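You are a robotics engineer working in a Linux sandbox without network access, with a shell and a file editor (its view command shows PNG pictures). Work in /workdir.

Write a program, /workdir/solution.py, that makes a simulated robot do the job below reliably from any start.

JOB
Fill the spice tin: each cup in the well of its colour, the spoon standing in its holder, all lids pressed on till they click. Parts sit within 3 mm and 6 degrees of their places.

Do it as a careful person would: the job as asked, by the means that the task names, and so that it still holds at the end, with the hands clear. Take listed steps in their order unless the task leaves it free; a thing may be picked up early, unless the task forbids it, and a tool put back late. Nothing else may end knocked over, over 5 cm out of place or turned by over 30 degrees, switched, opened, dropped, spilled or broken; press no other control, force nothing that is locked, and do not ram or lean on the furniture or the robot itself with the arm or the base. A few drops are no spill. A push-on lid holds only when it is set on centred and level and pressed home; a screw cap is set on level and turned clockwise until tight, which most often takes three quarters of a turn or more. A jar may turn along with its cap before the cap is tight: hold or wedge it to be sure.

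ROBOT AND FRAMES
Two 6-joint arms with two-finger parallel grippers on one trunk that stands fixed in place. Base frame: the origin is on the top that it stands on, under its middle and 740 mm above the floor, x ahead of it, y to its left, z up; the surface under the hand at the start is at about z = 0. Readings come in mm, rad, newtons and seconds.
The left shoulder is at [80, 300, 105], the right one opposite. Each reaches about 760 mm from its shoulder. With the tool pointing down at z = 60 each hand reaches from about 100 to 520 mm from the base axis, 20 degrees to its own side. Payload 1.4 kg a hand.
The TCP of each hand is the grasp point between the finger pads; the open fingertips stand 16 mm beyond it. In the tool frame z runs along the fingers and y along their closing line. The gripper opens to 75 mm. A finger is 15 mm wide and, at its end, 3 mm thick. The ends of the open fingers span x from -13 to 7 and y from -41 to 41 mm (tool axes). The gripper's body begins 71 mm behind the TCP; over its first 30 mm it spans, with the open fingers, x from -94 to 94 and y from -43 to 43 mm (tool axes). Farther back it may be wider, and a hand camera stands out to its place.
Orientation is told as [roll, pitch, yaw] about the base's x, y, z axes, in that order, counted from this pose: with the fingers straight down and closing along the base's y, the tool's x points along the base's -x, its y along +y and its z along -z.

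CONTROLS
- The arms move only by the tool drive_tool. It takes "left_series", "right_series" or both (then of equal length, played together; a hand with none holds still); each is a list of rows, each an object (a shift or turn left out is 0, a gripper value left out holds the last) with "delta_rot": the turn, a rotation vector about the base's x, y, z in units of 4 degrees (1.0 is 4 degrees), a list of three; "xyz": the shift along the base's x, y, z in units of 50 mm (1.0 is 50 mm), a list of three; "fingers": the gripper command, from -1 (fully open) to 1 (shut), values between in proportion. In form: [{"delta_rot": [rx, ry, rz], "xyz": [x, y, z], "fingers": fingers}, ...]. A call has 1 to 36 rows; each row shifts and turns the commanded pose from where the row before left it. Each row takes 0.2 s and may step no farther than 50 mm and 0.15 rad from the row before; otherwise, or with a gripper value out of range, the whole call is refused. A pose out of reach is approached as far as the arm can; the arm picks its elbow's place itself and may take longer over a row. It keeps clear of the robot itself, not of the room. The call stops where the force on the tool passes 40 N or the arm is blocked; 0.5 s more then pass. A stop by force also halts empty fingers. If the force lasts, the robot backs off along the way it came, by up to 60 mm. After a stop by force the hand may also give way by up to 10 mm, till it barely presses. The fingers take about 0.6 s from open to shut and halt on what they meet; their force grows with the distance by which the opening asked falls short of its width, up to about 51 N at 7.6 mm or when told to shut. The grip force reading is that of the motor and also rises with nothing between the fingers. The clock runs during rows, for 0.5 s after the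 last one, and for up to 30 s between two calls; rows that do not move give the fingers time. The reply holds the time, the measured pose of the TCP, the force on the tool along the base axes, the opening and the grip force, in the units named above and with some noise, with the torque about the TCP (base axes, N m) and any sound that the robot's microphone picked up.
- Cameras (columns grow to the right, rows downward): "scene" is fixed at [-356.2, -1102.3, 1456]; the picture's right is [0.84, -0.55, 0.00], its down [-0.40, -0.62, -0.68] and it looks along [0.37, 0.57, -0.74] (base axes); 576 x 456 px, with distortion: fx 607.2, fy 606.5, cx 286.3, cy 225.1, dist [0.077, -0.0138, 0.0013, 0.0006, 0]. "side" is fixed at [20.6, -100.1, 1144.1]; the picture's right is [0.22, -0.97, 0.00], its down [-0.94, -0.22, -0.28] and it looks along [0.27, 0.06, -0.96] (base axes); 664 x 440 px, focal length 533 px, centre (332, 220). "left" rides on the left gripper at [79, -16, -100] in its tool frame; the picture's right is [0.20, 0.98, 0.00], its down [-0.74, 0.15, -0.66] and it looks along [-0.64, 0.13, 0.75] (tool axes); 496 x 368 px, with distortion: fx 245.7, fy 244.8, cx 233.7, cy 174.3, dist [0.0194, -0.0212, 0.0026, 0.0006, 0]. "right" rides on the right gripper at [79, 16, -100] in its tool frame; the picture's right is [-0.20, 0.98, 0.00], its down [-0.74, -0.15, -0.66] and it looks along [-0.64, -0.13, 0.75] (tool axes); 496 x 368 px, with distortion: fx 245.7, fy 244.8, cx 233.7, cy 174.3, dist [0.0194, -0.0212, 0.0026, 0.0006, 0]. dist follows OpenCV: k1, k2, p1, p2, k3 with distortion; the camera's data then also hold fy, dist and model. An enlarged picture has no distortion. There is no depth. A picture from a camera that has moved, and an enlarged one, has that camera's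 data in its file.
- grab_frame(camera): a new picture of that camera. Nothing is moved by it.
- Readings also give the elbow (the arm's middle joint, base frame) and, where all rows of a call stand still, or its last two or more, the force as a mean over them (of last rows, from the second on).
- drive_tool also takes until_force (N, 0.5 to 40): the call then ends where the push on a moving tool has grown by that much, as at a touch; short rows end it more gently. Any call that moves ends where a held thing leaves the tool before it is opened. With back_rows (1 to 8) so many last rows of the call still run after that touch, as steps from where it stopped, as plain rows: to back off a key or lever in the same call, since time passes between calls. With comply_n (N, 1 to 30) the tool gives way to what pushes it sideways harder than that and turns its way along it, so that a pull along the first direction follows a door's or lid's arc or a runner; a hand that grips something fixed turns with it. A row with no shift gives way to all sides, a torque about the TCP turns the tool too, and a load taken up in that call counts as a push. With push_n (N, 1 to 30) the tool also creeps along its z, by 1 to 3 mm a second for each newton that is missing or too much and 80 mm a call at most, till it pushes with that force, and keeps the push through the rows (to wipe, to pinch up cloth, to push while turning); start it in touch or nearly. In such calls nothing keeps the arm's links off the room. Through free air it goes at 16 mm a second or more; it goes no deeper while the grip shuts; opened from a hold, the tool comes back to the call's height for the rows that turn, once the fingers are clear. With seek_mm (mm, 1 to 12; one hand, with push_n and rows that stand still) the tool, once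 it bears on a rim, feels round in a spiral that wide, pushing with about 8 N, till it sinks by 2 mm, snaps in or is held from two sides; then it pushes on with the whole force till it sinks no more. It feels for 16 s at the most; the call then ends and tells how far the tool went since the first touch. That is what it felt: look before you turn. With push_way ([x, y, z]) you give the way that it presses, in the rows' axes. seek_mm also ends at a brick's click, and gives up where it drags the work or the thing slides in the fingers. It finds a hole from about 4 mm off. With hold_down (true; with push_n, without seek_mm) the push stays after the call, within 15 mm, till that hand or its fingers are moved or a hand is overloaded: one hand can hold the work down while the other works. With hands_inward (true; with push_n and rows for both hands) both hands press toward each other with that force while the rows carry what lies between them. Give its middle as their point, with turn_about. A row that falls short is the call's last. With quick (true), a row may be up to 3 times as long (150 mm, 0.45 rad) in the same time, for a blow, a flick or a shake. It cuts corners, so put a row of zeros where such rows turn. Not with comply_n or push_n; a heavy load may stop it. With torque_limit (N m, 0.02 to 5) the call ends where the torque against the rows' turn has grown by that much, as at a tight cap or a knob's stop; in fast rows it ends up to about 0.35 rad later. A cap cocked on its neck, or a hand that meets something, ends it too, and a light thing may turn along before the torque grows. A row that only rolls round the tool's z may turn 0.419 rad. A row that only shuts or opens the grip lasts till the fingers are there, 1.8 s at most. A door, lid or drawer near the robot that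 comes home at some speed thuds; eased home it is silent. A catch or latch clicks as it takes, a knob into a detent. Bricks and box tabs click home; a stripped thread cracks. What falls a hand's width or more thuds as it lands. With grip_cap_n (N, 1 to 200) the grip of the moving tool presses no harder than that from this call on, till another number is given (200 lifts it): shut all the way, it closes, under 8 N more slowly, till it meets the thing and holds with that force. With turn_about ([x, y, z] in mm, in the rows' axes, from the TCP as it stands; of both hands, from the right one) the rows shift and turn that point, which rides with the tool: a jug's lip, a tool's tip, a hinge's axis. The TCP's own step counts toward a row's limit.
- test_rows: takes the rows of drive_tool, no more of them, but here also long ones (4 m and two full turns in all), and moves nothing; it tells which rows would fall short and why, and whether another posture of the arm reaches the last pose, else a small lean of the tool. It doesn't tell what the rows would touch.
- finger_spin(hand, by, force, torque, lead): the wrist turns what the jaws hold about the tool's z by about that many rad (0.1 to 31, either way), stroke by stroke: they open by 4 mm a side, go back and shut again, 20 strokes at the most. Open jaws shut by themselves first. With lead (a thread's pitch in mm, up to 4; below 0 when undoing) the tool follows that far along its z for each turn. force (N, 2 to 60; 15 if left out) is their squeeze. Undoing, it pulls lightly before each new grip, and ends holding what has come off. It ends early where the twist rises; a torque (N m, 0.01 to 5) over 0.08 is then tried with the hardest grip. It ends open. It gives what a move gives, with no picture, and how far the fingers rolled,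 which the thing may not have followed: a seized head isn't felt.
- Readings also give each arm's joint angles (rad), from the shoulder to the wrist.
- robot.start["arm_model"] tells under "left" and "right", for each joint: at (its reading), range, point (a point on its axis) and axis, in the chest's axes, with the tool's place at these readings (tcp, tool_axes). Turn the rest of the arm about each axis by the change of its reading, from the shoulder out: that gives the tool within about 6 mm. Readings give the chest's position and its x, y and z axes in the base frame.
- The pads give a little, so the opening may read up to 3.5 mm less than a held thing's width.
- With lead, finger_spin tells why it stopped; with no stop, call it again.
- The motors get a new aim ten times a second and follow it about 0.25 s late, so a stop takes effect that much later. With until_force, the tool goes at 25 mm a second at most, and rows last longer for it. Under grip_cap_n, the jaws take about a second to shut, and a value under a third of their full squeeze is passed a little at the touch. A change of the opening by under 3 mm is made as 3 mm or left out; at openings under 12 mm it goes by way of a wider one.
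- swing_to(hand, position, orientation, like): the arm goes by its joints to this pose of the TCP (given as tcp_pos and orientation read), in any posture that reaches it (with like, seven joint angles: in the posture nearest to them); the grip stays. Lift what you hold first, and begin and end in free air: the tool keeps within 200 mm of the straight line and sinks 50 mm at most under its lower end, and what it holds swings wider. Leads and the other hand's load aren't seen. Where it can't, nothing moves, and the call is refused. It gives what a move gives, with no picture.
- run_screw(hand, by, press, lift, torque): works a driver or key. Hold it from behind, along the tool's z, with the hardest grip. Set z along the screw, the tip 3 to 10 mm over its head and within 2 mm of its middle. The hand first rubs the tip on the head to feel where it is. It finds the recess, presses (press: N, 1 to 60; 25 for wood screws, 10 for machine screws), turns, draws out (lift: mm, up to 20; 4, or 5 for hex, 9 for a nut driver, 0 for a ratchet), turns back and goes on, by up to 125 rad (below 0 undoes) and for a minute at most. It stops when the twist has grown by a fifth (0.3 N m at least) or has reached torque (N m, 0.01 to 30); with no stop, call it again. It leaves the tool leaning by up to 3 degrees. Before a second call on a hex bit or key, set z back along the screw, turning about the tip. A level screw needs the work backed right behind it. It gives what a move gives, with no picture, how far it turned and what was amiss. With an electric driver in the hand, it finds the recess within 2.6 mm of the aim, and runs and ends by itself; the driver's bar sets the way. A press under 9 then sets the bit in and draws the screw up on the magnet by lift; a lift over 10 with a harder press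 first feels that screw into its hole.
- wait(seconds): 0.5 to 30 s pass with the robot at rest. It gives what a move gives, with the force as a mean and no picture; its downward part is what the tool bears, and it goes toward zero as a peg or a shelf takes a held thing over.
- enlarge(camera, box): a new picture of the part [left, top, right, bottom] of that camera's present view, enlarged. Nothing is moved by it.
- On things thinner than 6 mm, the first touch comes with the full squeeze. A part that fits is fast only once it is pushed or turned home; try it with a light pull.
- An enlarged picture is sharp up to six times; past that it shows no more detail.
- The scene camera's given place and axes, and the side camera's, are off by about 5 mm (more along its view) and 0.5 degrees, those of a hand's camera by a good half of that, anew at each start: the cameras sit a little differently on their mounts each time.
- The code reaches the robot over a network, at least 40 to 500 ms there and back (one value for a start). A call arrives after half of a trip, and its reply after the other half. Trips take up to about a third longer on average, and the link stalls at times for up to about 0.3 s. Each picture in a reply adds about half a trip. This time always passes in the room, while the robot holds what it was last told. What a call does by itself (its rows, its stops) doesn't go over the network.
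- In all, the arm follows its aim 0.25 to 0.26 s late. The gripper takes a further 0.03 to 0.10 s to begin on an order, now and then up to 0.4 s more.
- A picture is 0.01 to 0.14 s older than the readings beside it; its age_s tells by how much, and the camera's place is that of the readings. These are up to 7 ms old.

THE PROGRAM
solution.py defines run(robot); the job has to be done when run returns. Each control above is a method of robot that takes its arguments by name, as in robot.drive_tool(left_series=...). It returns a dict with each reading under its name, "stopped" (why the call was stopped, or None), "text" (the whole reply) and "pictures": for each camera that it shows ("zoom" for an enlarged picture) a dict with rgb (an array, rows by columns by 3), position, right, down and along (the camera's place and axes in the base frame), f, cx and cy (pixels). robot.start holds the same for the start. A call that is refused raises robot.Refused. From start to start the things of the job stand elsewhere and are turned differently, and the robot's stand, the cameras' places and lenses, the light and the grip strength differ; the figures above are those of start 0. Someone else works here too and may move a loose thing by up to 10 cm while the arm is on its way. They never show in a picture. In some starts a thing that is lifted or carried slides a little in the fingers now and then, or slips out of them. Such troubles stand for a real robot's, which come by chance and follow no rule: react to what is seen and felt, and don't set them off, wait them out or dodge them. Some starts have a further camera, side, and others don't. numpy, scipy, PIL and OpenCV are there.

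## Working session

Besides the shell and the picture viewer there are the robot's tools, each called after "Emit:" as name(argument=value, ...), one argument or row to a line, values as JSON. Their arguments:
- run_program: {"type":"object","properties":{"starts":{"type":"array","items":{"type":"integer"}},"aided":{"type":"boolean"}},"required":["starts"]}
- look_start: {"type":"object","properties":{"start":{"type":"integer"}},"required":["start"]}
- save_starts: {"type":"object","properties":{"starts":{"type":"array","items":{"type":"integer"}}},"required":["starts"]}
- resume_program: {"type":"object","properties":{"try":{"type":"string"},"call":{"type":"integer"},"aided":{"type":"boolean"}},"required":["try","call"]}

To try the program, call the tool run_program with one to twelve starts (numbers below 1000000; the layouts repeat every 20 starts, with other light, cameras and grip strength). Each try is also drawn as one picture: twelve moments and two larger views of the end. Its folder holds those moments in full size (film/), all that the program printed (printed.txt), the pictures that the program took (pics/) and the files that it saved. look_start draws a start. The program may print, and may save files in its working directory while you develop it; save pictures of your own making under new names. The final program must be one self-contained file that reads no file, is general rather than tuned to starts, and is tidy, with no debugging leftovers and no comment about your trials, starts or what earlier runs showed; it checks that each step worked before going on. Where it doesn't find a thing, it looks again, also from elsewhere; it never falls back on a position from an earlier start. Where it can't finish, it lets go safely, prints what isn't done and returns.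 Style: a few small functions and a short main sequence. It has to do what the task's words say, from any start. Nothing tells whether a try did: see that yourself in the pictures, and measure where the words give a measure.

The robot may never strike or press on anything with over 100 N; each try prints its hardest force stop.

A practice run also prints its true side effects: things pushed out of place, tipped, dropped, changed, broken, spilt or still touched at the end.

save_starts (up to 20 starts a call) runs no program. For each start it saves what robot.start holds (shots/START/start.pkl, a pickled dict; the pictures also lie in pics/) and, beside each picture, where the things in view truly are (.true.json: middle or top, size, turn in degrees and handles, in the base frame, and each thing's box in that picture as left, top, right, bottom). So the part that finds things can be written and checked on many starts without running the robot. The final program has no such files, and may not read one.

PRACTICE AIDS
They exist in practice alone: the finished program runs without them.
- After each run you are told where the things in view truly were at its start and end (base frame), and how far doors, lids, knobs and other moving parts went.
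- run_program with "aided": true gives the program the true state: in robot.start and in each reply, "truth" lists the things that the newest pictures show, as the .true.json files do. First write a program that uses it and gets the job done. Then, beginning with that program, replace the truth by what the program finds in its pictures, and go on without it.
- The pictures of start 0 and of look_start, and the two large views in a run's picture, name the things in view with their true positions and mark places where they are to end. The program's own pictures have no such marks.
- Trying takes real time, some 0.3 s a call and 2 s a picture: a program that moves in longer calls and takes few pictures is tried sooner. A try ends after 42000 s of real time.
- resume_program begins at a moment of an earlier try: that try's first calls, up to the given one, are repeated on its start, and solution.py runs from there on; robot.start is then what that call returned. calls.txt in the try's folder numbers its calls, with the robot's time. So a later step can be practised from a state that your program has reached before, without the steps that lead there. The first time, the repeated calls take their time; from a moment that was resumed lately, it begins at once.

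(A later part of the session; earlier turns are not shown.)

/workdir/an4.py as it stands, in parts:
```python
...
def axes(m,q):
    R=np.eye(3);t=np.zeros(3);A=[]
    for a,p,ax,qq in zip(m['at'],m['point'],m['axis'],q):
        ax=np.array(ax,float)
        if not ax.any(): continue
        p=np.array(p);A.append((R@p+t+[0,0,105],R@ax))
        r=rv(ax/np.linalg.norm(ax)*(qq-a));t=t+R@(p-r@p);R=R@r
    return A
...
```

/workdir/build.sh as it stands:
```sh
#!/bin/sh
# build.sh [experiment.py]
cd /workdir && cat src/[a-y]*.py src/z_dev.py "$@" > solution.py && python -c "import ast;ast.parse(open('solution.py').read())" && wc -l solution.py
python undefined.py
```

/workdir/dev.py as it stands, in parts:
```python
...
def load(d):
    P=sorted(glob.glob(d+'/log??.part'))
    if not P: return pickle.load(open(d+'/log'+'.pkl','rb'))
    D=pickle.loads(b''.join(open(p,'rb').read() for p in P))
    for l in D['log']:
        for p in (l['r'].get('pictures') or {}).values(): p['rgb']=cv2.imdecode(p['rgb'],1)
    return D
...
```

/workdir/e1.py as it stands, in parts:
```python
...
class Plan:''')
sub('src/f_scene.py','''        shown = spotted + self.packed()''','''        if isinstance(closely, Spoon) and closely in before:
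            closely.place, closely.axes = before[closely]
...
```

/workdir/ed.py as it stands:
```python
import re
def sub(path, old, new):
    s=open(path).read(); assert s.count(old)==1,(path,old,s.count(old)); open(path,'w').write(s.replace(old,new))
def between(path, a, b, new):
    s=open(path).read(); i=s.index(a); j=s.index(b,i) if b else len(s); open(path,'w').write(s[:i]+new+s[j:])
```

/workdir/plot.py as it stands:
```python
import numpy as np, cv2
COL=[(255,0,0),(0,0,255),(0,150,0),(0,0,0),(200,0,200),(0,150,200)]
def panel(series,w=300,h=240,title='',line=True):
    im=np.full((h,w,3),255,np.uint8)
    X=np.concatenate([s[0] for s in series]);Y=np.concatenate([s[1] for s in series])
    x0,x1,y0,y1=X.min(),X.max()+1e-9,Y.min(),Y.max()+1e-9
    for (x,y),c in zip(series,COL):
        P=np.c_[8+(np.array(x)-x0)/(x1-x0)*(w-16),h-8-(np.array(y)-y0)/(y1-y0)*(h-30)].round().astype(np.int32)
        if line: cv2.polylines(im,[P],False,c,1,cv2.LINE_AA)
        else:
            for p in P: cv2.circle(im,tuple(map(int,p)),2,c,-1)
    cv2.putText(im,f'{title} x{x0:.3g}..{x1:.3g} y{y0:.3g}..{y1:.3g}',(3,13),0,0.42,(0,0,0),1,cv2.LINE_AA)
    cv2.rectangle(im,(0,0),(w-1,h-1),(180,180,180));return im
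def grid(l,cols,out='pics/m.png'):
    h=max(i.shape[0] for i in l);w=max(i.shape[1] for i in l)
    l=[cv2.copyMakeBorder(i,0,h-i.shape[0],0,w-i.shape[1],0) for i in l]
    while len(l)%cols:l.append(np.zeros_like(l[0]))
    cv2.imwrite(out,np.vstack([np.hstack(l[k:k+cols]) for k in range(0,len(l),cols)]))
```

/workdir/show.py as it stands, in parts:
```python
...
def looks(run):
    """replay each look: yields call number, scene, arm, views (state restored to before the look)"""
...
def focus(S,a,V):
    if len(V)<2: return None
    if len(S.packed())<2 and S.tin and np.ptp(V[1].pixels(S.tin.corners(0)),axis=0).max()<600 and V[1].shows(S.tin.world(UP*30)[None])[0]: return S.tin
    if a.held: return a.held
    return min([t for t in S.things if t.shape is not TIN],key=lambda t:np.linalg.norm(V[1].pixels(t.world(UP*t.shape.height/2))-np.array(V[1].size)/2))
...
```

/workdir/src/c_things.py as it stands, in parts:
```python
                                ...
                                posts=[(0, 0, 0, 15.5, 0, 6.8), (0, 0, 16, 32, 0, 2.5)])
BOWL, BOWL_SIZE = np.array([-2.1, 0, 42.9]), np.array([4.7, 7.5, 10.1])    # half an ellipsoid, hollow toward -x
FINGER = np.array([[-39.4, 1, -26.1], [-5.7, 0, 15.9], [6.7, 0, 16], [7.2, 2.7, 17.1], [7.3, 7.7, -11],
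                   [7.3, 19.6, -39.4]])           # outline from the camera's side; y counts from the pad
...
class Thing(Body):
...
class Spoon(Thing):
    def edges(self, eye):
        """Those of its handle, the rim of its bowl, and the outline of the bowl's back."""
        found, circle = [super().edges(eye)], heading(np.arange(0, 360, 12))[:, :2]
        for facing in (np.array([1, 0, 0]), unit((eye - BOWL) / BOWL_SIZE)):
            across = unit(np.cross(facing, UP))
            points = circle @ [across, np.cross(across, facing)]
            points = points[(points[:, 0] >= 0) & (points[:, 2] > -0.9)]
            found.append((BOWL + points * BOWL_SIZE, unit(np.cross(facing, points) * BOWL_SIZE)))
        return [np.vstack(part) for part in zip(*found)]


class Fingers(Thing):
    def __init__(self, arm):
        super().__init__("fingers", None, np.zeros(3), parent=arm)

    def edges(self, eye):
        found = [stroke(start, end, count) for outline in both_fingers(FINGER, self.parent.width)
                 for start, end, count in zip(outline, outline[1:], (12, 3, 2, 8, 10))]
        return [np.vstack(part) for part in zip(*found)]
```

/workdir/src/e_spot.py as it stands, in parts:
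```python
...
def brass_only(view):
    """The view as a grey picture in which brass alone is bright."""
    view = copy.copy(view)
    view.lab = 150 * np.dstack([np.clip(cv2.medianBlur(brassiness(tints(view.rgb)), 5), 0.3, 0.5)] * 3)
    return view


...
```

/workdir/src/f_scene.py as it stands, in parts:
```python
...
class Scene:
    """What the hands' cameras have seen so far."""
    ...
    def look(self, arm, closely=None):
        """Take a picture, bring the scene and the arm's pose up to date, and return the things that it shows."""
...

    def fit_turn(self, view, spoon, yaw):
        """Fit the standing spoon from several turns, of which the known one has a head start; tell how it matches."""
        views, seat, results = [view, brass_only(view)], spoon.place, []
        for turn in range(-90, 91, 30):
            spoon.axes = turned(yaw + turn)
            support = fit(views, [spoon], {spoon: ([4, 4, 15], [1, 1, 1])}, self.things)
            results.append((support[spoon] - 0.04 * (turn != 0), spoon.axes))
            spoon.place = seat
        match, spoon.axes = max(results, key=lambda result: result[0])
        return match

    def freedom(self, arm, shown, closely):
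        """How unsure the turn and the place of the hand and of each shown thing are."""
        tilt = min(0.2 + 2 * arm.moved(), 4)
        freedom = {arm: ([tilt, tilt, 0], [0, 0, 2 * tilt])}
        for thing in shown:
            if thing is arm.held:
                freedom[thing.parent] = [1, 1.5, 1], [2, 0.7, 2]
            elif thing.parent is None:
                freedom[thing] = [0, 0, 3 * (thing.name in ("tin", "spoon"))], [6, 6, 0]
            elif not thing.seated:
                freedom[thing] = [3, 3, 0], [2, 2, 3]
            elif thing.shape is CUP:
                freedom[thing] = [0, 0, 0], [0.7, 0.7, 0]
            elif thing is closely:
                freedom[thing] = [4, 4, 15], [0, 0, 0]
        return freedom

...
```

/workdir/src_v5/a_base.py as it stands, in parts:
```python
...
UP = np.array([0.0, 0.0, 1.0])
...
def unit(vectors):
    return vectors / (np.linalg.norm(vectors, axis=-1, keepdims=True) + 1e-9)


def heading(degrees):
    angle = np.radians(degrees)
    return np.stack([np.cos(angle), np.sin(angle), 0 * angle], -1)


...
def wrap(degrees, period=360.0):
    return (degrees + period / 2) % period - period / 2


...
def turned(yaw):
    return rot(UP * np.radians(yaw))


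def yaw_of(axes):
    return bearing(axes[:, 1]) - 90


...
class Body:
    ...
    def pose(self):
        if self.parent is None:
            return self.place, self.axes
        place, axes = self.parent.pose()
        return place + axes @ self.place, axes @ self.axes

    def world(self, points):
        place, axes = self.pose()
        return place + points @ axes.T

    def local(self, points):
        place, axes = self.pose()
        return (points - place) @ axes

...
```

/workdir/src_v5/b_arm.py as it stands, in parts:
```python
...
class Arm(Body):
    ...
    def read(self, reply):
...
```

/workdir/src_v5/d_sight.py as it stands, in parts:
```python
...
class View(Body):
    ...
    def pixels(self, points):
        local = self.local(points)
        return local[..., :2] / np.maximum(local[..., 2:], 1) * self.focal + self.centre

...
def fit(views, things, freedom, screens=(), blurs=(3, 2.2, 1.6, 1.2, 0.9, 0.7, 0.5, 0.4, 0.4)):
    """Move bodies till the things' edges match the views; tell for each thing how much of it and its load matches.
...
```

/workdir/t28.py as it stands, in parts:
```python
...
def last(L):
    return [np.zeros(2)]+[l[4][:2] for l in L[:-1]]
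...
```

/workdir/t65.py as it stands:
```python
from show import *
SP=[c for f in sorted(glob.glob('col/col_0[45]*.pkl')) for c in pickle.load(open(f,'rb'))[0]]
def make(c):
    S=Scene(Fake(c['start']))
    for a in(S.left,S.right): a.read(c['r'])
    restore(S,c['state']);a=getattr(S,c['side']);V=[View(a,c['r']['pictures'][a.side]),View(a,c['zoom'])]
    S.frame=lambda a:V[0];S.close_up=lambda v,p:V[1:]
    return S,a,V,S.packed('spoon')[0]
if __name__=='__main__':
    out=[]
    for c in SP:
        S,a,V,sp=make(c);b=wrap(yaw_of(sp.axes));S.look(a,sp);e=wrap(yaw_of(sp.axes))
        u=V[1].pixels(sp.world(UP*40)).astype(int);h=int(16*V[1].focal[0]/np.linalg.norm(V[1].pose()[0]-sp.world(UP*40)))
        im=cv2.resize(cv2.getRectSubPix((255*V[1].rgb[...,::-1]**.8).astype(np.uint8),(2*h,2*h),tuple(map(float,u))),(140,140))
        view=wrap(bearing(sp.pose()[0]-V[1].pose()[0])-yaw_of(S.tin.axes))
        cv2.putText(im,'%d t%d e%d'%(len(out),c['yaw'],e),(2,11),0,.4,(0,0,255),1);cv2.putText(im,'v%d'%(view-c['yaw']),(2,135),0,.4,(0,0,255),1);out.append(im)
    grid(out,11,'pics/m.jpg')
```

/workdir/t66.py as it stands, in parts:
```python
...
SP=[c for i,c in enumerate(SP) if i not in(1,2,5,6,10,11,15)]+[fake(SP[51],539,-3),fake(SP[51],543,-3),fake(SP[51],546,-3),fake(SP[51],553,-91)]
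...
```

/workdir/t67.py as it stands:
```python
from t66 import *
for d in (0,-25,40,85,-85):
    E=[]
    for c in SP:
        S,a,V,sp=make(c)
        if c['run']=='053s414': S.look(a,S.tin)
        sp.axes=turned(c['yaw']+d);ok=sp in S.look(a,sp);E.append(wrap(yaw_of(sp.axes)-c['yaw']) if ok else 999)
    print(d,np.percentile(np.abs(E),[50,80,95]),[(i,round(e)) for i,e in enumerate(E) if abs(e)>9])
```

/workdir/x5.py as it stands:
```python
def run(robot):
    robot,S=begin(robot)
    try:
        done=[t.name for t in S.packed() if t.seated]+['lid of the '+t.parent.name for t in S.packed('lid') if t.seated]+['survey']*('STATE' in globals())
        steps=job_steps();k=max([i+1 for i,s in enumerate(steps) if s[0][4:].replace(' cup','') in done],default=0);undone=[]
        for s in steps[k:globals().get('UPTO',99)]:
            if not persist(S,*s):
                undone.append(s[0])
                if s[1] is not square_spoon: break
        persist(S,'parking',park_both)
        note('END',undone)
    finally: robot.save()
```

View /workdir/pics/m.jpg

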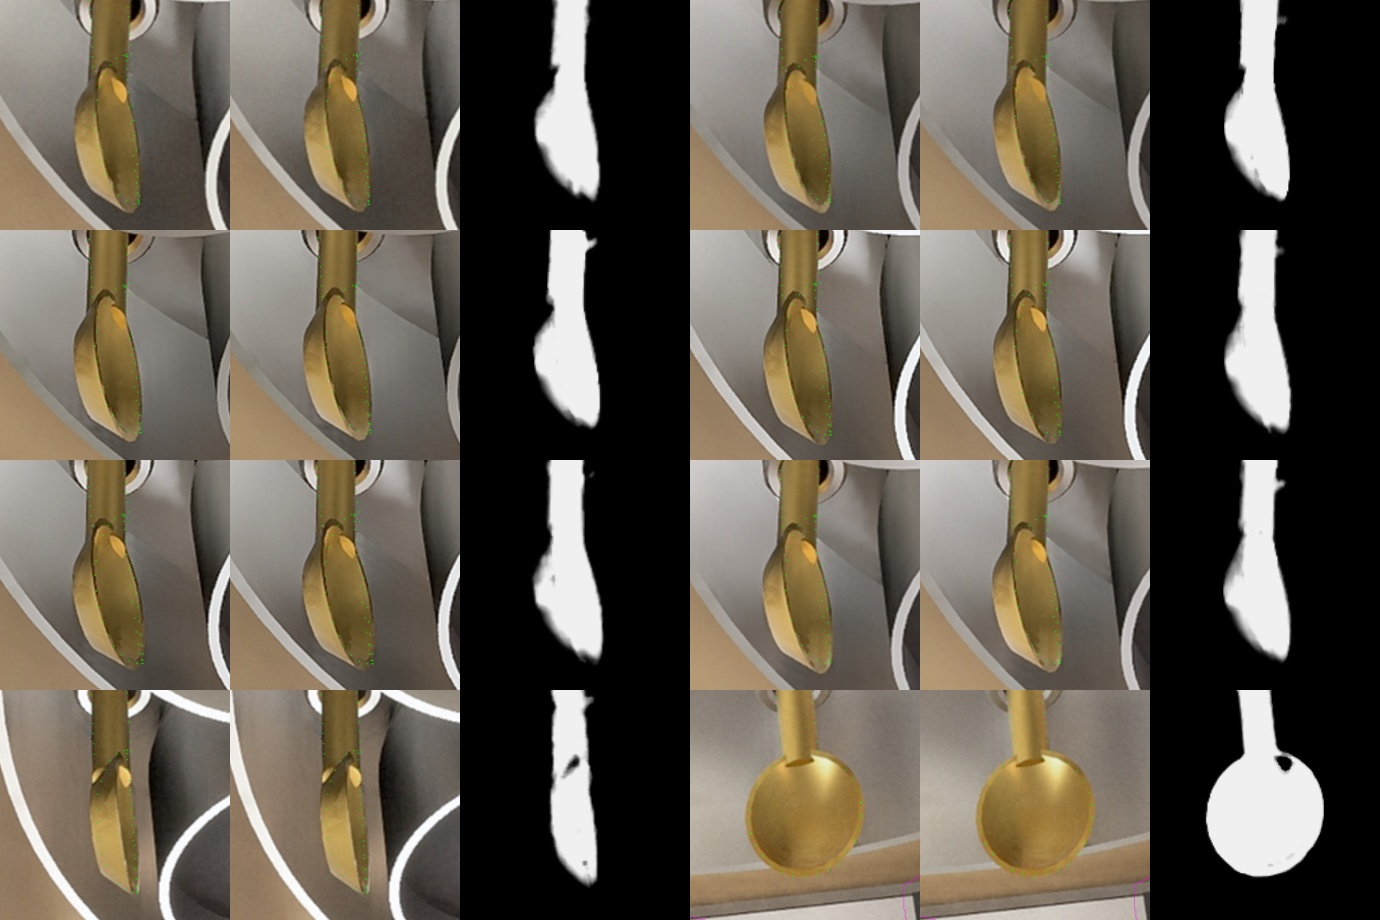

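```bash
cd /workdir && cat > t69.py <<'E'
from t66 import *
import dev
PAR=dict(x=-2.1,z=42.9,d=4.7,w=7.5,h=10.1,k=.7)
def edges(self,eye):
    p=PAR;B=np.array([p['x'],0,p['z']]);Z=np.array([p['d'],p['w'],p['h']])
    found,circle=[Thing.edges(self,eye)],np.roll(heading(np.arange(-60,241,12)),1,axis=1)
    wall=(circle+[1-p['k'],0,0])@((eye-B)/Z)>1
    for depth,size,faces in((0,1,eye[0]<0),(1,p['k'],eye[0]>0)):
        P=circle[wall|faces];found.append((B+(size*P+[depth,0,0])*Z,unit(np.cross([1,0,0],P)*Z)))
    return [np.vstack(part) for part in zip(*found)]
D=[]
for c in SP[:56:2]+SP[51:54]:
    S,a,V,sp=make(c);sp.axes=turned(c['yaw']);S.look(a,sp);D.append((c,S,V[1],sp,sp.place,sp.axes@turned(c['yaw']-yaw_of(sp.axes))))
def score():
    R=[]
    for c,S,v,sp,p,ax in D:
        sp.place,sp.axes=p,ax;R.append(fit([v],[sp],{sp:([4,4,1],[1,1,1])},S.things,blurs=(1.5,1,.7,.5,.3,.2,.2))[sp])
    return np.mean(R)
print('old',score());dev.Spoon.edges=edges;best=score();print('new',best)
for r in range(3):
  for k,st in(('k',.06),('d',.3),('x',.3),('w',.2),('h',.2),('z',.4)):
    for s in(1,-1):
        while True:
            PAR[k]+=s*st/(1+(r>0));v=score()
            if v>best: best=v
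            else: PAR[k]-=s*st/(1+(r>0));break
  print(round(best,3),{k:round(v,2) for k,v in PAR.items()})
E
time python t69.py
```

```text
old 0.7235733503554038
new 0.6966208386143022
0.781 {'x': -2.1, 'z': 42.9, 'd': 4.7, 'w': 8.1, 'h': 10.3, 'k': 0.4}
0.786 {'x': -1.95, 'z': 42.9, 'd': 4.55, 'w': 8.0, 'h': 10.4, 'k': 0.4}
0.79 {'x': -1.8, 'z': 42.9, 'd': 4.55, 'w': 8.0, 'h': 10.4, 'k': 0.46}
real	0m43.637s
user	0m43.252s
sys	0m0.426s
```

```bash
cd /workdir && python - <<'E'
s=open('t69.py').read()
s=s.replace("dev.Spoon.edges=edges;","").replace("def score():\n","def score():\n    p=PAR;dev.BOWL[:]=p['x'],0,p['z'];dev.BOWL_SIZE[:]=p['d'],p['w'],p['h']\n").replace("('k',.06),","")
open('t70.py','w').write(s)
E
python t70.py; python - <<'E'
from t66 import *
out=[]
for i in (0,1,22,30,38,18,19,23,13,55):
    c=SP[i];S,a,V,sp=make(c);S.look(a,sp);v=V[1];u=v.pixels(sp.world(UP*42));h=int(13*v.focal[0]/np.linalg.norm(v.pose()[0]-sp.world(UP*42)))
    out.append(cv2.resize(cv2.getRectSubPix((255*v.rgb[...,::-1]**.7).astype(np.uint8),(2*h,2*h),tuple(map(float,u))),(260,260),interpolation=cv2.INTER_CUBIC))
grid(out,5,'pics/m.jpg')
E
```

```text
old 0.7235733503554038
new 0.7235733503554038
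0.756 {'x': -1.8, 'z': 42.5, 'd': 5.0, 'w': 8.1, 'h': 10.1, 'k': 0.7}
0.759 {'x': -1.8, 'z': 42.5, 'd': 4.85, 'w': 8.0, 'h': 10.1, 'k': 0.7}
0.759 {'x': -1.8, 'z': 42.5, 'd': 4.85, 'w': 8.0, 'h': 10.1, 'k': 0.7}
```

View /workdir/pics/m.jpg

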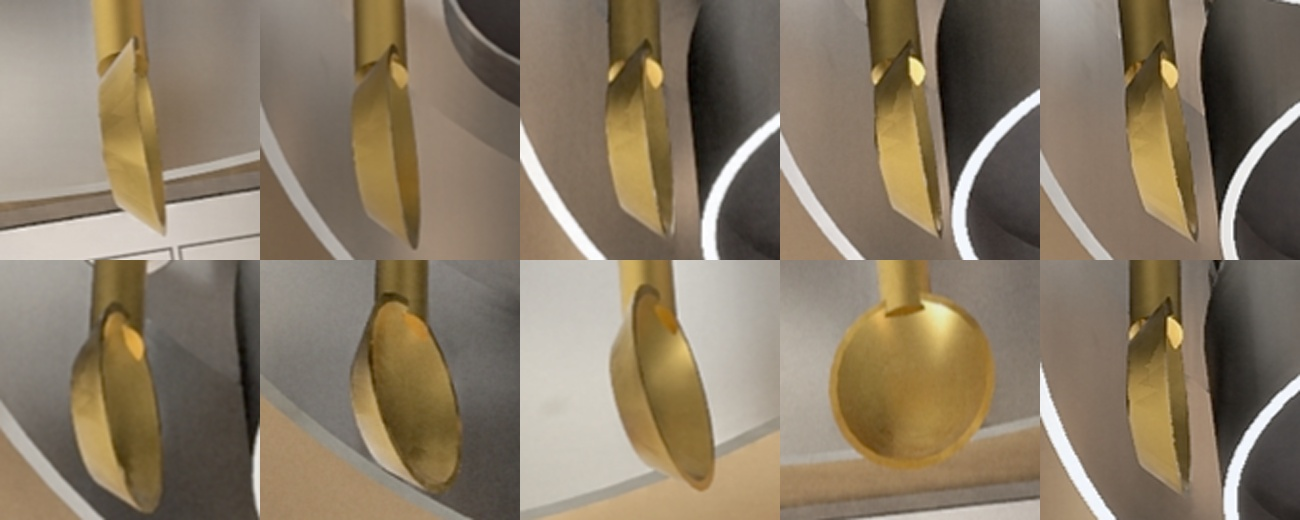

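```bash
cd /workdir && python - <<'E'
from ed import sub
s=open('src/c_things.py').read()
a=s.index('        """Those of its handle, the rim');b=s.index('class Fingers')
s=s[:a]+'''        """Those of its handle, and of the rim and the flat back of its bowl."""
        found, circle = [super().edges(eye)], np.roll(heading(np.arange(-60, 241, 12)), 1, axis=1)
        wall_shows = (circle + [1 - BOWL_BACK, 0, 0]) @ ((eye - BOWL) / BOWL_SIZE) > 1
        for depth, size, face_shows in ((0, 1, eye[0] < 0), (1, BOWL_BACK, eye[0] > 0)):
            points = circle[wall_shows | face_shows]
            ways = unit(np.cross([1, 0, 0], points) * BOWL_SIZE)
            found.append((BOWL + (size * points + [depth, 0, 0]) * BOWL_SIZE, ways))
        return [np.vstack(part) for part in zip(*found)]


'''+s[b:]
s=s.replace('''BOWL, BOWL_SIZE = np.array([-2.1, 0, 42.9]), np.array([4.7, 7.5, 10.1])    # half an ellipsoid, hollow toward -x
''','''# The spoon's bowl is hollow toward -x: the middle of its rim, its depth and half axes, and its back against its rim.
BOWL, BOWL_SIZE, BOWL_BACK = np.array([-1.9, 0, 42.9]), np.array([4.5, 8.0, 10.4]), 0.52
''')
open('src/c_things.py','w').write(s)
E
grep -n BOWL src/*.py | cut -c1-60; sed -i 's/for d in (0,-25,40,85,-85)/for d in map(int,sys.argv[1:])/' t67.py; python t67.py 0 40 > /tmp/a.txt & python t67.py -25 -85; wait; cat /tmp/a.txt
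```

```text
src/c_things.py:32:BOWL, BOWL_SIZE, BOWL_BACK = np.array([-1
src/c_things.py:104:        wall_shows = (circle + [1 - BOWL
src/c_things.py:105:        for depth, size, face_shows in (
src/c_things.py:107:            ways = unit(np.cross([1, 0, 
src/c_things.py:108:            found.append((BOWL + (size *
-25 [ 2.13 10.68 17.24] [(1, -14), (8, -11), (18, -16), (26, -11), (27, -17), (28, -19), (30, -9), (35, -16), (38, -10), (44, -13), (45, -17), (47, -9), (52, -17), (53, -18), (54, -19), (56, -17), (59, -11)]
-85 [  2.56 165.25 174.83] [(1, 174), (4, 176), (8, -11), (18, 166), (22, 174), (26, 176), (27, -17), (28, 165), (29, 165), (30, -9), (35, 167), (36, 166), (38, 175), (44, 175), (46, 166), (47, -9), (52, 165), (53, 165), (54, 165), (56, 166), (59, -11)]
0 [ 1.86  5.31 16.81] [(18, -16), (27, -17), (52, -17), (53, -18), (54, -17), (56, -17)]
40 [ 5.39  6.94 16.2 ] [(1, -15), (18, -16), (26, -11), (35, -16), (38, -11), (52, -17), (53, -19), (56, -17), (59, -11)]
```

```bash
cd /workdir && cat > t71.py <<'E'
from t66 import *
from multiprocessing import Pool
Scene.fit_turn=lambda s,v,sp,y:1
def one(i):
    c=SP[i];S,a,V,sp=make(c)
    if c['run']=='053s414': S.look(a,S.tin)
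    S.look(a,sp);v=V[1];brass=brass_only(v).lab[...,0]>60;seat=sp.place;R=[]
    for free in(0,1):
      for y in range(-180,180,10):
        sp.axes=turned(c['yaw']+y);s=fit([v],[sp],{sp:([4,4,15],[free]*3)},S.things)[sp]
        P=sp.edges(sp.local(v.pose()[0]))[0];P=sp.world(P[P[:,2]>32.5]);m=np.zeros(brass.shape);cv2.fillConvexPoly(m,cv2.convexHull(v.pixels(P).astype(np.int32)),1)
        k=(v.focal[0]/np.linalg.norm(v.pose()[0]-P[0]))**2
        R.append((y,wrap(yaw_of(sp.axes)-c['yaw']),s,(m*(2*brass-1)).sum()/k/200));sp.place=seat
    return np.array(R).reshape(2,36,4)
with Pool(2) as p: pickle.dump(np.array(p.map(one,range(len(SP)))),open('/tmp/turns.pkl','wb'))
E
python t71.py; cat > t72.py <<'E'
import pickle,numpy as np
A=pickle.load(open('/tmp/turns.pkl','rb'));np.set_printoptions(precision=1,suppress=True)
for free in(0,1):
  for w in(0,.5,1,2):
   for head in (.04,):
    line=''
    for d in(0,-20,20,40,-40,90,-90):
        ix=(np.arange(-9,10,3)+18+d//10)%36;X=A[:,free][:,ix];s=X[...,2]+w*X[...,3];s[:,3]+=head
        E=np.abs(X[np.arange(len(X)),s.argmax(1),1]);line+=' | %d: %.1f %d %d %d'%(d,np.median(E),(E>9).sum(),(E>20).sum(),(E>120).sum())
    print(free,w,head,line)
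E
python t72.py
```

```text
0 0 0.04  | 0: 2.0 5 1 0 | -20: 4.2 12 0 0 | 20: 7.1 16 3 0 | 40: 4.4 23 0 0 | -40: 3.1 20 7 0 | 90: 1.7 7 6 6 | -90: 2.2 7 6 6
0 0.5 0.04  | 0: 2.0 6 1 0 | -20: 3.9 10 0 0 | 20: 7.0 16 1 0 | 40: 2.3 7 0 0 | -40: 1.6 12 3 0 | 90: 1.9 6 5 5 | -90: 2.0 6 6 6
0 1 0.04  | 0: 2.0 6 0 0 | -20: 3.4 7 0 0 | 20: 3.5 13 1 0 | 40: 2.1 5 0 0 | -40: 1.9 12 3 0 | 90: 2.0 6 4 4 | -90: 2.0 6 5 5
0 2 0.04  | 0: 2.0 6 0 0 | -20: 2.4 6 0 0 | 20: 1.9 12 1 0 | 40: 2.5 6 0 0 | -40: 2.0 12 3 0 | 90: 2.0 7 4 4 | -90: 2.0 7 4 4
1 0 0.04  | 0: 1.9 7 0 0 | -20: 4.4 13 0 0 | 20: 7.5 17 2 0 | 40: 4.3 22 0 0 | -40: 2.6 22 9 0 | 90: 1.9 9 7 7 | -90: 2.0 10 9 9
1 0.5 0.04  | 0: 1.9 7 0 0 | -20: 4.2 11 0 0 | 20: 7.4 17 1 0 | 40: 2.7 8 1 0 | -40: 2.0 13 3 0 | 90: 1.9 8 7 7 | -90: 1.9 8 7 7
1 1 0.04  | 0: 1.9 7 0 0 | -20: 4.0 11 0 0 | 20: 4.3 13 0 0 | 40: 2.3 5 0 0 | -40: 2.1 13 2 0 | 90: 1.9 9 7 7 | -90: 1.9 9 6 6
1 2 0.04  | 0: 1.9 7 0 0 | -20: 2.7 7 0 0 | 20: 2.3 13 0 0 | 40: 2.5 7 0 0 | -40: 2.3 13 0 0 | 90: 1.9 9 5 5 | -90: 1.9 9 4 4
```

```bash
cd /workdir && sed -i 's/for free in(0,1)/for free in(0,)/;s/for w in(0,.5,1,2)/for w in(1,2,50)/;s/for head in (.04,)/for head in (.04*w,.08*w,.15*w,99)/' t72.py && python t72.py; python - <<'E'
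import pickle,numpy as np
A=pickle.load(open('/tmp/turns.pkl','rb'))[:,0];np.set_printoptions(precision=2,suppress=True,linewidth=200)
print([(i,round(e)) for i,e in enumerate(A[:,18,1]) if abs(e)>6])
for i in (18,13,56,57,59): print(i,' '.join('%d>%d:%.2f/%.2f'%tuple(r) for r in A[i,9:28:3]))
E
```

```text
0 1 0.04  | 0: 2.0 6 0 0 | -20: 3.4 7 0 0 | 20: 3.5 13 1 0 | 40: 2.1 5 0 0 | -40: 1.9 12 3 0 | 90: 2.0 6 4 4 | -90: 2.0 6 5 5
0 1 0.08  | 0: 2.0 6 0 0 | -20: 4.4 15 0 0 | 20: 7.1 17 1 0 | 40: 2.1 9 0 0 | -40: 2.2 13 3 0 | 90: 2.0 6 4 4 | -90: 2.0 6 5 5
0 1 0.15  | 0: 2.0 6 0 0 | -20: 5.4 21 0 0 | 20: 7.1 16 1 0 | 40: 4.2 22 1 0 | -40: 6.1 26 6 0 | 90: 2.0 6 4 4 | -90: 2.0 6 5 5
0 1 99  | 0: 2.0 4 0 0 | -20: 8.5 28 0 0 | 20: 7.4 18 6 0 | 40: 23.2 53 31 0 | -40: 22.8 58 39 0 | 90: 94.5 60 60 0 | -90: 85.2 60 60 0
0 2 0.08  | 0: 2.0 6 0 0 | -20: 3.4 8 0 0 | 20: 3.9 13 1 0 | 40: 2.5 7 0 0 | -40: 2.0 12 3 0 | 90: 2.0 7 4 4 | -90: 2.0 7 4 4
0 2 0.16  | 0: 2.0 6 0 0 | -20: 5.0 18 0 0 | 20: 7.1 17 1 0 | 40: 2.8 14 0 0 | -40: 3.6 17 3 0 | 90: 2.0 7 4 4 | -90: 2.0 7 4 4
0 2 0.3  | 0: 2.0 6 0 0 | -20: 8.1 26 0 0 | 20: 7.3 17 0 0 | 40: 4.3 24 1 0 | -40: 10.5 33 10 0 | 90: 2.0 7 4 4 | -90: 2.0 7 4 4
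0 2 99  | 0: 2.0 4 0 0 | -20: 8.5 28 0 0 | 20: 7.4 18 6 0 | 40: 23.2 53 31 0 | -40: 22.8 58 39 0 | 90: 94.5 60 60 0 | -90: 85.2 60 60 0
0 50 2.0  | 0: 2.0 6 0 0 | -20: 4.2 12 0 0 | 20: 4.5 13 1 0 | 40: 2.9 10 0 0 | -40: 2.3 13 3 0 | 90: 2.2 9 5 5 | -90: 2.3 10 5 4
0 50 4.0  | 0: 2.0 6 0 0 | -20: 8.1 26 0 0 | 20: 7.3 18 1 0 | 40: 3.7 19 0 0 | -40: 5.2 23 4 0 | 90: 2.2 9 5 5 | -90: 2.3 10 5 4
0 50 7.5  | 0: 2.0 5 0 0 | -20: 8.5 28 0 0 | 20: 7.3 17 1 0 | 40: 10.7 32 3 0 | -40: 11.6 38 14 0 | 90: 2.2 9 5 5 | -90: 2.3 10 5 4
0 50 99  | 0: 2.0 4 0 0 | -20: 8.5 28 0 0 | 20: 7.4 18 6 0 | 40: 23.2 53 31 0 | -40: 22.8 58 39 0 | 90: 94.5 60 60 0 | -90: 85.2 60 60 0
[(18, -13), (27, -12), (52, -17), (53, -7), (56, -16)]
18 -90>-88:0.60/-0.28 -60>-60:0.64/-0.02 -30>-16:0.79/0.39 0>-12:0.74/0.48 30>40:0.65/-0.23 60>63:0.65/-0.16 90>87:0.64/-0.17
13 -90>-92:0.69/0.32 -60>-42:0.72/0.76 -30>-21:0.77/0.84 0>2:0.86/1.05 30>18:0.78/0.84 60>55:0.73/0.56 90>96:0.69/0.41
56 -90>-78:0.52/-0.22 -60>-70:0.58/-0.09 -30>-22:0.74/0.26 0>-16:0.78/0.43 30>37:0.64/-0.21 60>61:0.58/-0.14 90>82:0.62/-0.17
57 -90>-96:0.55/0.56 -60>-63:0.56/0.38 -30>-22:0.73/0.85 0>0:0.87/1.01 30>2:0.86/0.98 60>59:0.60/0.61 90>86:0.55/0.60
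59 -90>-69:0.59/-0.34 -60>-43:0.66/-0.07 -30>-11:0.85/0.31 0>-5:0.84/0.36 30>0:0.86/0.31 60>32:0.68/-0.04 90>87:0.56/-0.38
```

```bash
cd /workdir && sed -i 's/{sp:(\[4,4,15\],\[free\]\*3)}/{sp:([4,4,(0,3)[free]],[0]*3)}/; s/turned(c\[.yaw.\]+y)/turned(c["yaw"]+y+(i*3%10)-5)/' t71.py && python t71.py && cat > t72.py <<'E'
import pickle,numpy as np
A=pickle.load(open('/tmp/turns.pkl','rb'));np.set_printoptions(precision=1,suppress=True)
for free in(0,1):
  for w in(0,1,2):
   for head in (0,1/1000,1/400):
    line=''
    for d in(0,-20,20,40,-40,90,-90):
        ix=(np.arange(-9,10)+18+d//10)%36;X=A[:,free][:,ix];s=X[...,2]+w*X[...,3]-head*np.minimum(np.abs(np.arange(-90,91,10)),999)
        E=np.abs(X[np.arange(len(X)),s.argmax(1),1]);line+=' | %d: %.1f %d %d %d'%(d,np.median(E),(E>9).sum(),(E>20).sum(),(E>120).sum())
    print(free,w,head,line)
E
python t72.py
```

```text
0 0 0  | 0: 3.0 3 0 0 | -20: 3.0 3 0 0 | 20: 3.0 3 0 0 | 40: 3.0 3 0 0 | -40: 3.0 3 0 0 | 90: 3.0 3 2 2 | -90: 3.0 3 0 0
0 0 0.001  | 0: 3.0 3 0 0 | -20: 3.0 4 1 0 | 20: 4.0 9 0 0 | 40: 4.0 9 0 0 | -40: 3.0 4 1 0 | 90: 4.0 11 4 3 | -90: 3.0 4 1 0
0 0 0.0025  | 0: 3.0 3 0 0 | -20: 5.0 15 2 0 | 20: 5.0 21 0 0 | 40: 5.0 21 1 0 | -40: 5.0 18 6 0 | 90: 11.5 35 22 3 | -90: 8.0 28 22 0
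0 1 0  | 0: 3.0 2 0 0 | -20: 3.0 2 0 0 | 20: 3.0 2 0 0 | 40: 3.0 2 0 0 | -40: 3.0 2 0 0 | 90: 3.0 4 3 3 | -90: 3.0 3 2 2
0 1 0.001  | 0: 3.0 2 0 0 | -20: 3.0 2 0 0 | 20: 3.0 2 0 0 | 40: 3.0 2 0 0 | -40: 3.0 2 0 0 | 90: 3.0 4 3 3 | -90: 3.0 3 2 2
0 1 0.0025  | 0: 3.0 2 0 0 | -20: 3.0 3 0 0 | 20: 3.0 2 0 0 | 40: 3.0 3 1 0 | -40: 3.0 3 0 0 | 90: 3.0 4 3 3 | -90: 3.0 4 2 2
0 2 0  | 0: 3.0 3 1 0 | -20: 3.0 3 1 0 | 20: 3.0 3 1 0 | 40: 3.0 3 1 0 | -40: 3.0 3 1 0 | 90: 3.0 4 3 3 | -90: 3.0 3 2 2
0 2 0.001  | 0: 3.0 3 1 0 | -20: 3.0 3 1 0 | 20: 3.0 3 1 0 | 40: 3.0 3 1 0 | -40: 3.0 3 1 0 | 90: 3.0 4 3 3 | -90: 3.0 3 2 2
0 2 0.0025  | 0: 3.0 3 0 0 | -20: 3.0 4 0 0 | 20: 3.0 3 1 0 | 40: 3.0 3 1 0 | -40: 3.0 4 0 0 | 90: 3.0 4 3 3 | -90: 3.0 4 2 2
1 0 0  | 0: 1.7 3 0 0 | -20: 1.7 3 0 0 | 20: 1.7 3 0 0 | 40: 1.7 3 0 0 | -40: 1.7 3 0 0 | 90: 1.7 4 3 3 | -90: 1.7 3 0 0
1 0 0.001  | 0: 1.6 2 0 0 | -20: 2.2 5 0 0 | 20: 2.9 8 0 0 | 40: 2.9 8 0 0 | -40: 2.2 5 0 0 | 90: 3.0 10 3 3 | -90: 2.2 5 0 0
1 0 0.0025  | 0: 1.6 2 0 0 | -20: 6.5 20 1 0 | 20: 4.4 23 0 0 | 40: 4.4 23 1 0 | -40: 7.5 25 7 0 | 90: 13.4 37 24 3 | -90: 11.7 35 21 0
1 1 0  | 0: 1.7 3 0 0 | -20: 1.7 3 0 0 | 20: 1.7 3 0 0 | 40: 1.7 3 0 0 | -40: 1.7 3 0 0 | 90: 1.7 4 3 3 | -90: 1.7 4 2 2
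1 1 0.001  | 0: 1.7 3 0 0 | -20: 2.2 4 0 0 | 20: 1.8 3 0 0 | 40: 1.8 3 0 0 | -40: 2.2 4 0 0 | 90: 1.7 4 3 3 | -90: 2.2 5 2 2
1 1 0.0025  | 0: 1.7 3 0 0 | -20: 2.2 4 0 0 | 20: 1.7 3 0 0 | 40: 1.7 3 0 0 | -40: 2.2 4 0 0 | 90: 1.7 4 3 3 | -90: 2.2 5 2 2
1 2 0  | 0: 2.2 4 0 0 | -20: 2.2 4 0 0 | 20: 2.2 4 0 0 | 40: 2.2 4 0 0 | -40: 2.2 4 0 0 | 90: 1.7 4 3 3 | -90: 2.2 5 2 2
1 2 0.001  | 0: 2.2 4 0 0 | -20: 2.3 5 0 0 | 20: 2.2 4 0 0 | 40: 2.2 4 0 0 | -40: 2.3 5 0 0 | 90: 1.7 4 3 3 | -90: 2.3 6 2 2
1 2 0.0025  | 0: 1.8 3 0 0 | -20: 2.4 5 0 0 | 20: 2.0 3 0 0 | 40: 2.0 3 0 0 | -40: 2.4 5 0 0 | 90: 1.7 4 3 3 | -90: 2.4 6 2 2
```

```bash
cd /workdir && python - <<'E'
s=open('src/f_scene.py').read()
a=s.index('    def fit_turn');b=s.index('    def freedom')
s=s[:a]+'''    def fit_turn(self, view, spoon, yaw):
        """Give the standing spoon the turn, within a quarter turn of `yaw`, that matches best; tell how well."""
        results = []
        for turn in range(-90, 91, 10):
            spoon.axes = turned(yaw + turn)
            support = fit([view], [spoon], {spoon: ([4, 4, 3], [0, 0, 0])}, self.things)
            results.append((support[spoon] - abs(turn) / 2000, spoon.axes))
        match, spoon.axes = max(results, key=lambda result: result[0])
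        return match

'''+s[b:]
open('src/f_scene.py','w').write(s)
E
python t67.py 0 > /tmp/a.txt & python t67.py 43; wait; cat /tmp/a.txt
```

```text
43 [ 2.51  3.06 12.78] [(18, -17), (22, 11), (43, 13), (51, 12), (52, -17), (53, -18)]
0 [0.35 0.9  8.49] [(18, -18), (52, -14), (53, -19)]
```

```bash
cd /workdir && cat > t73.py <<'E'
# replay looks with the given src dir; print seen-sets & spoon poses for comparison
import sys,pickle,glob
src=sys.argv[1];G=glob.glob;glob.glob=lambda p:G(p.replace('/src/','/'+src+'/'))
from show import *
import show,dev
if src!='src': exec(open(f'/workdir/{src}/z_dev.py').read(),show.__dict__)
F=dev.fit;last={}
def spy(v,t,*a,**k):
    s=F(v,t,*a,**k)
    for x in s:
        if x.name=='spoon': last['s']=max(last.get('s',0),s[x])
    return s
dev.fit=spy;out={}
for run in ('054_start422','049_start306','044_start153','044_start229','041_start134','041_start137'):
    for n,make in looks(run):
        if n>125 and (run[:3]!='054' or n>640): break
        S,a,V=make();last.clear()
        try: seen=S.look(a,focus(S,a,V))
        except Exception as e: continue
        sp=[t for t in seen if t.name=='spoon']
        out[run,n]=(sorted(t.name for t in seen),last.get('s'),sp and (sp[0].world(UP*43),yaw_of(sp[0].pose()[1])))
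pickle.dump(out,open(f'/tmp/{src}.pkl','wb'))
E
python t73.py src & python t73.py src_v5; wait; python - <<'E'
import pickle,numpy as np,collections
a,b=(pickle.load(open(f'/tmp/{s}.pkl','rb')) for s in('src_v5','src'));R=[]
for k in a:
    if k not in b: print('exc',k);continue
    A,B=collections.Counter(a[k][0]),collections.Counter(b[k][0])
    if A!=B: print(k[0][-3:],k[1],'lost',list(A-B),'new',list(B-A))
    if a[k][2] and b[k][2] and k[1]<125: R.append((a[k][1],b[k][1],np.linalg.norm(a[k][2][0]-b[k][2][0]),abs(a[k][2][1]-b[k][2][1])))
print(len(a),len(R),np.percentile(R,[5,50,95,100],axis=0).round(2))
E
```

```text
422 34 lost ['urad'] new []
422 36 lost ['urad'] new []
422 43 lost ['urad'] new []
422 46 lost ['cumin'] new ['masoor', 'turmeric', 'urad']
422 47 lost [] new ['turmeric', 'urad']
422 136 lost [] new ['urad']
422 138 lost [] new ['urad']
422 145 lost [] new ['urad']
422 309 lost [] new ['cumin']
422 498 lost ['spoon'] new []
422 539 lost [] new ['cumin']
468 104 [[0.63 0.62 0.   0.  ]
 [0.8  0.81 0.19 0.18]
 [0.86 0.86 1.92 1.78]
 [0.86 0.89 8.64 4.99]]
```

```bash
cd /workdir && ./build.sh x5.py
```

```text
1675 solution.py
```

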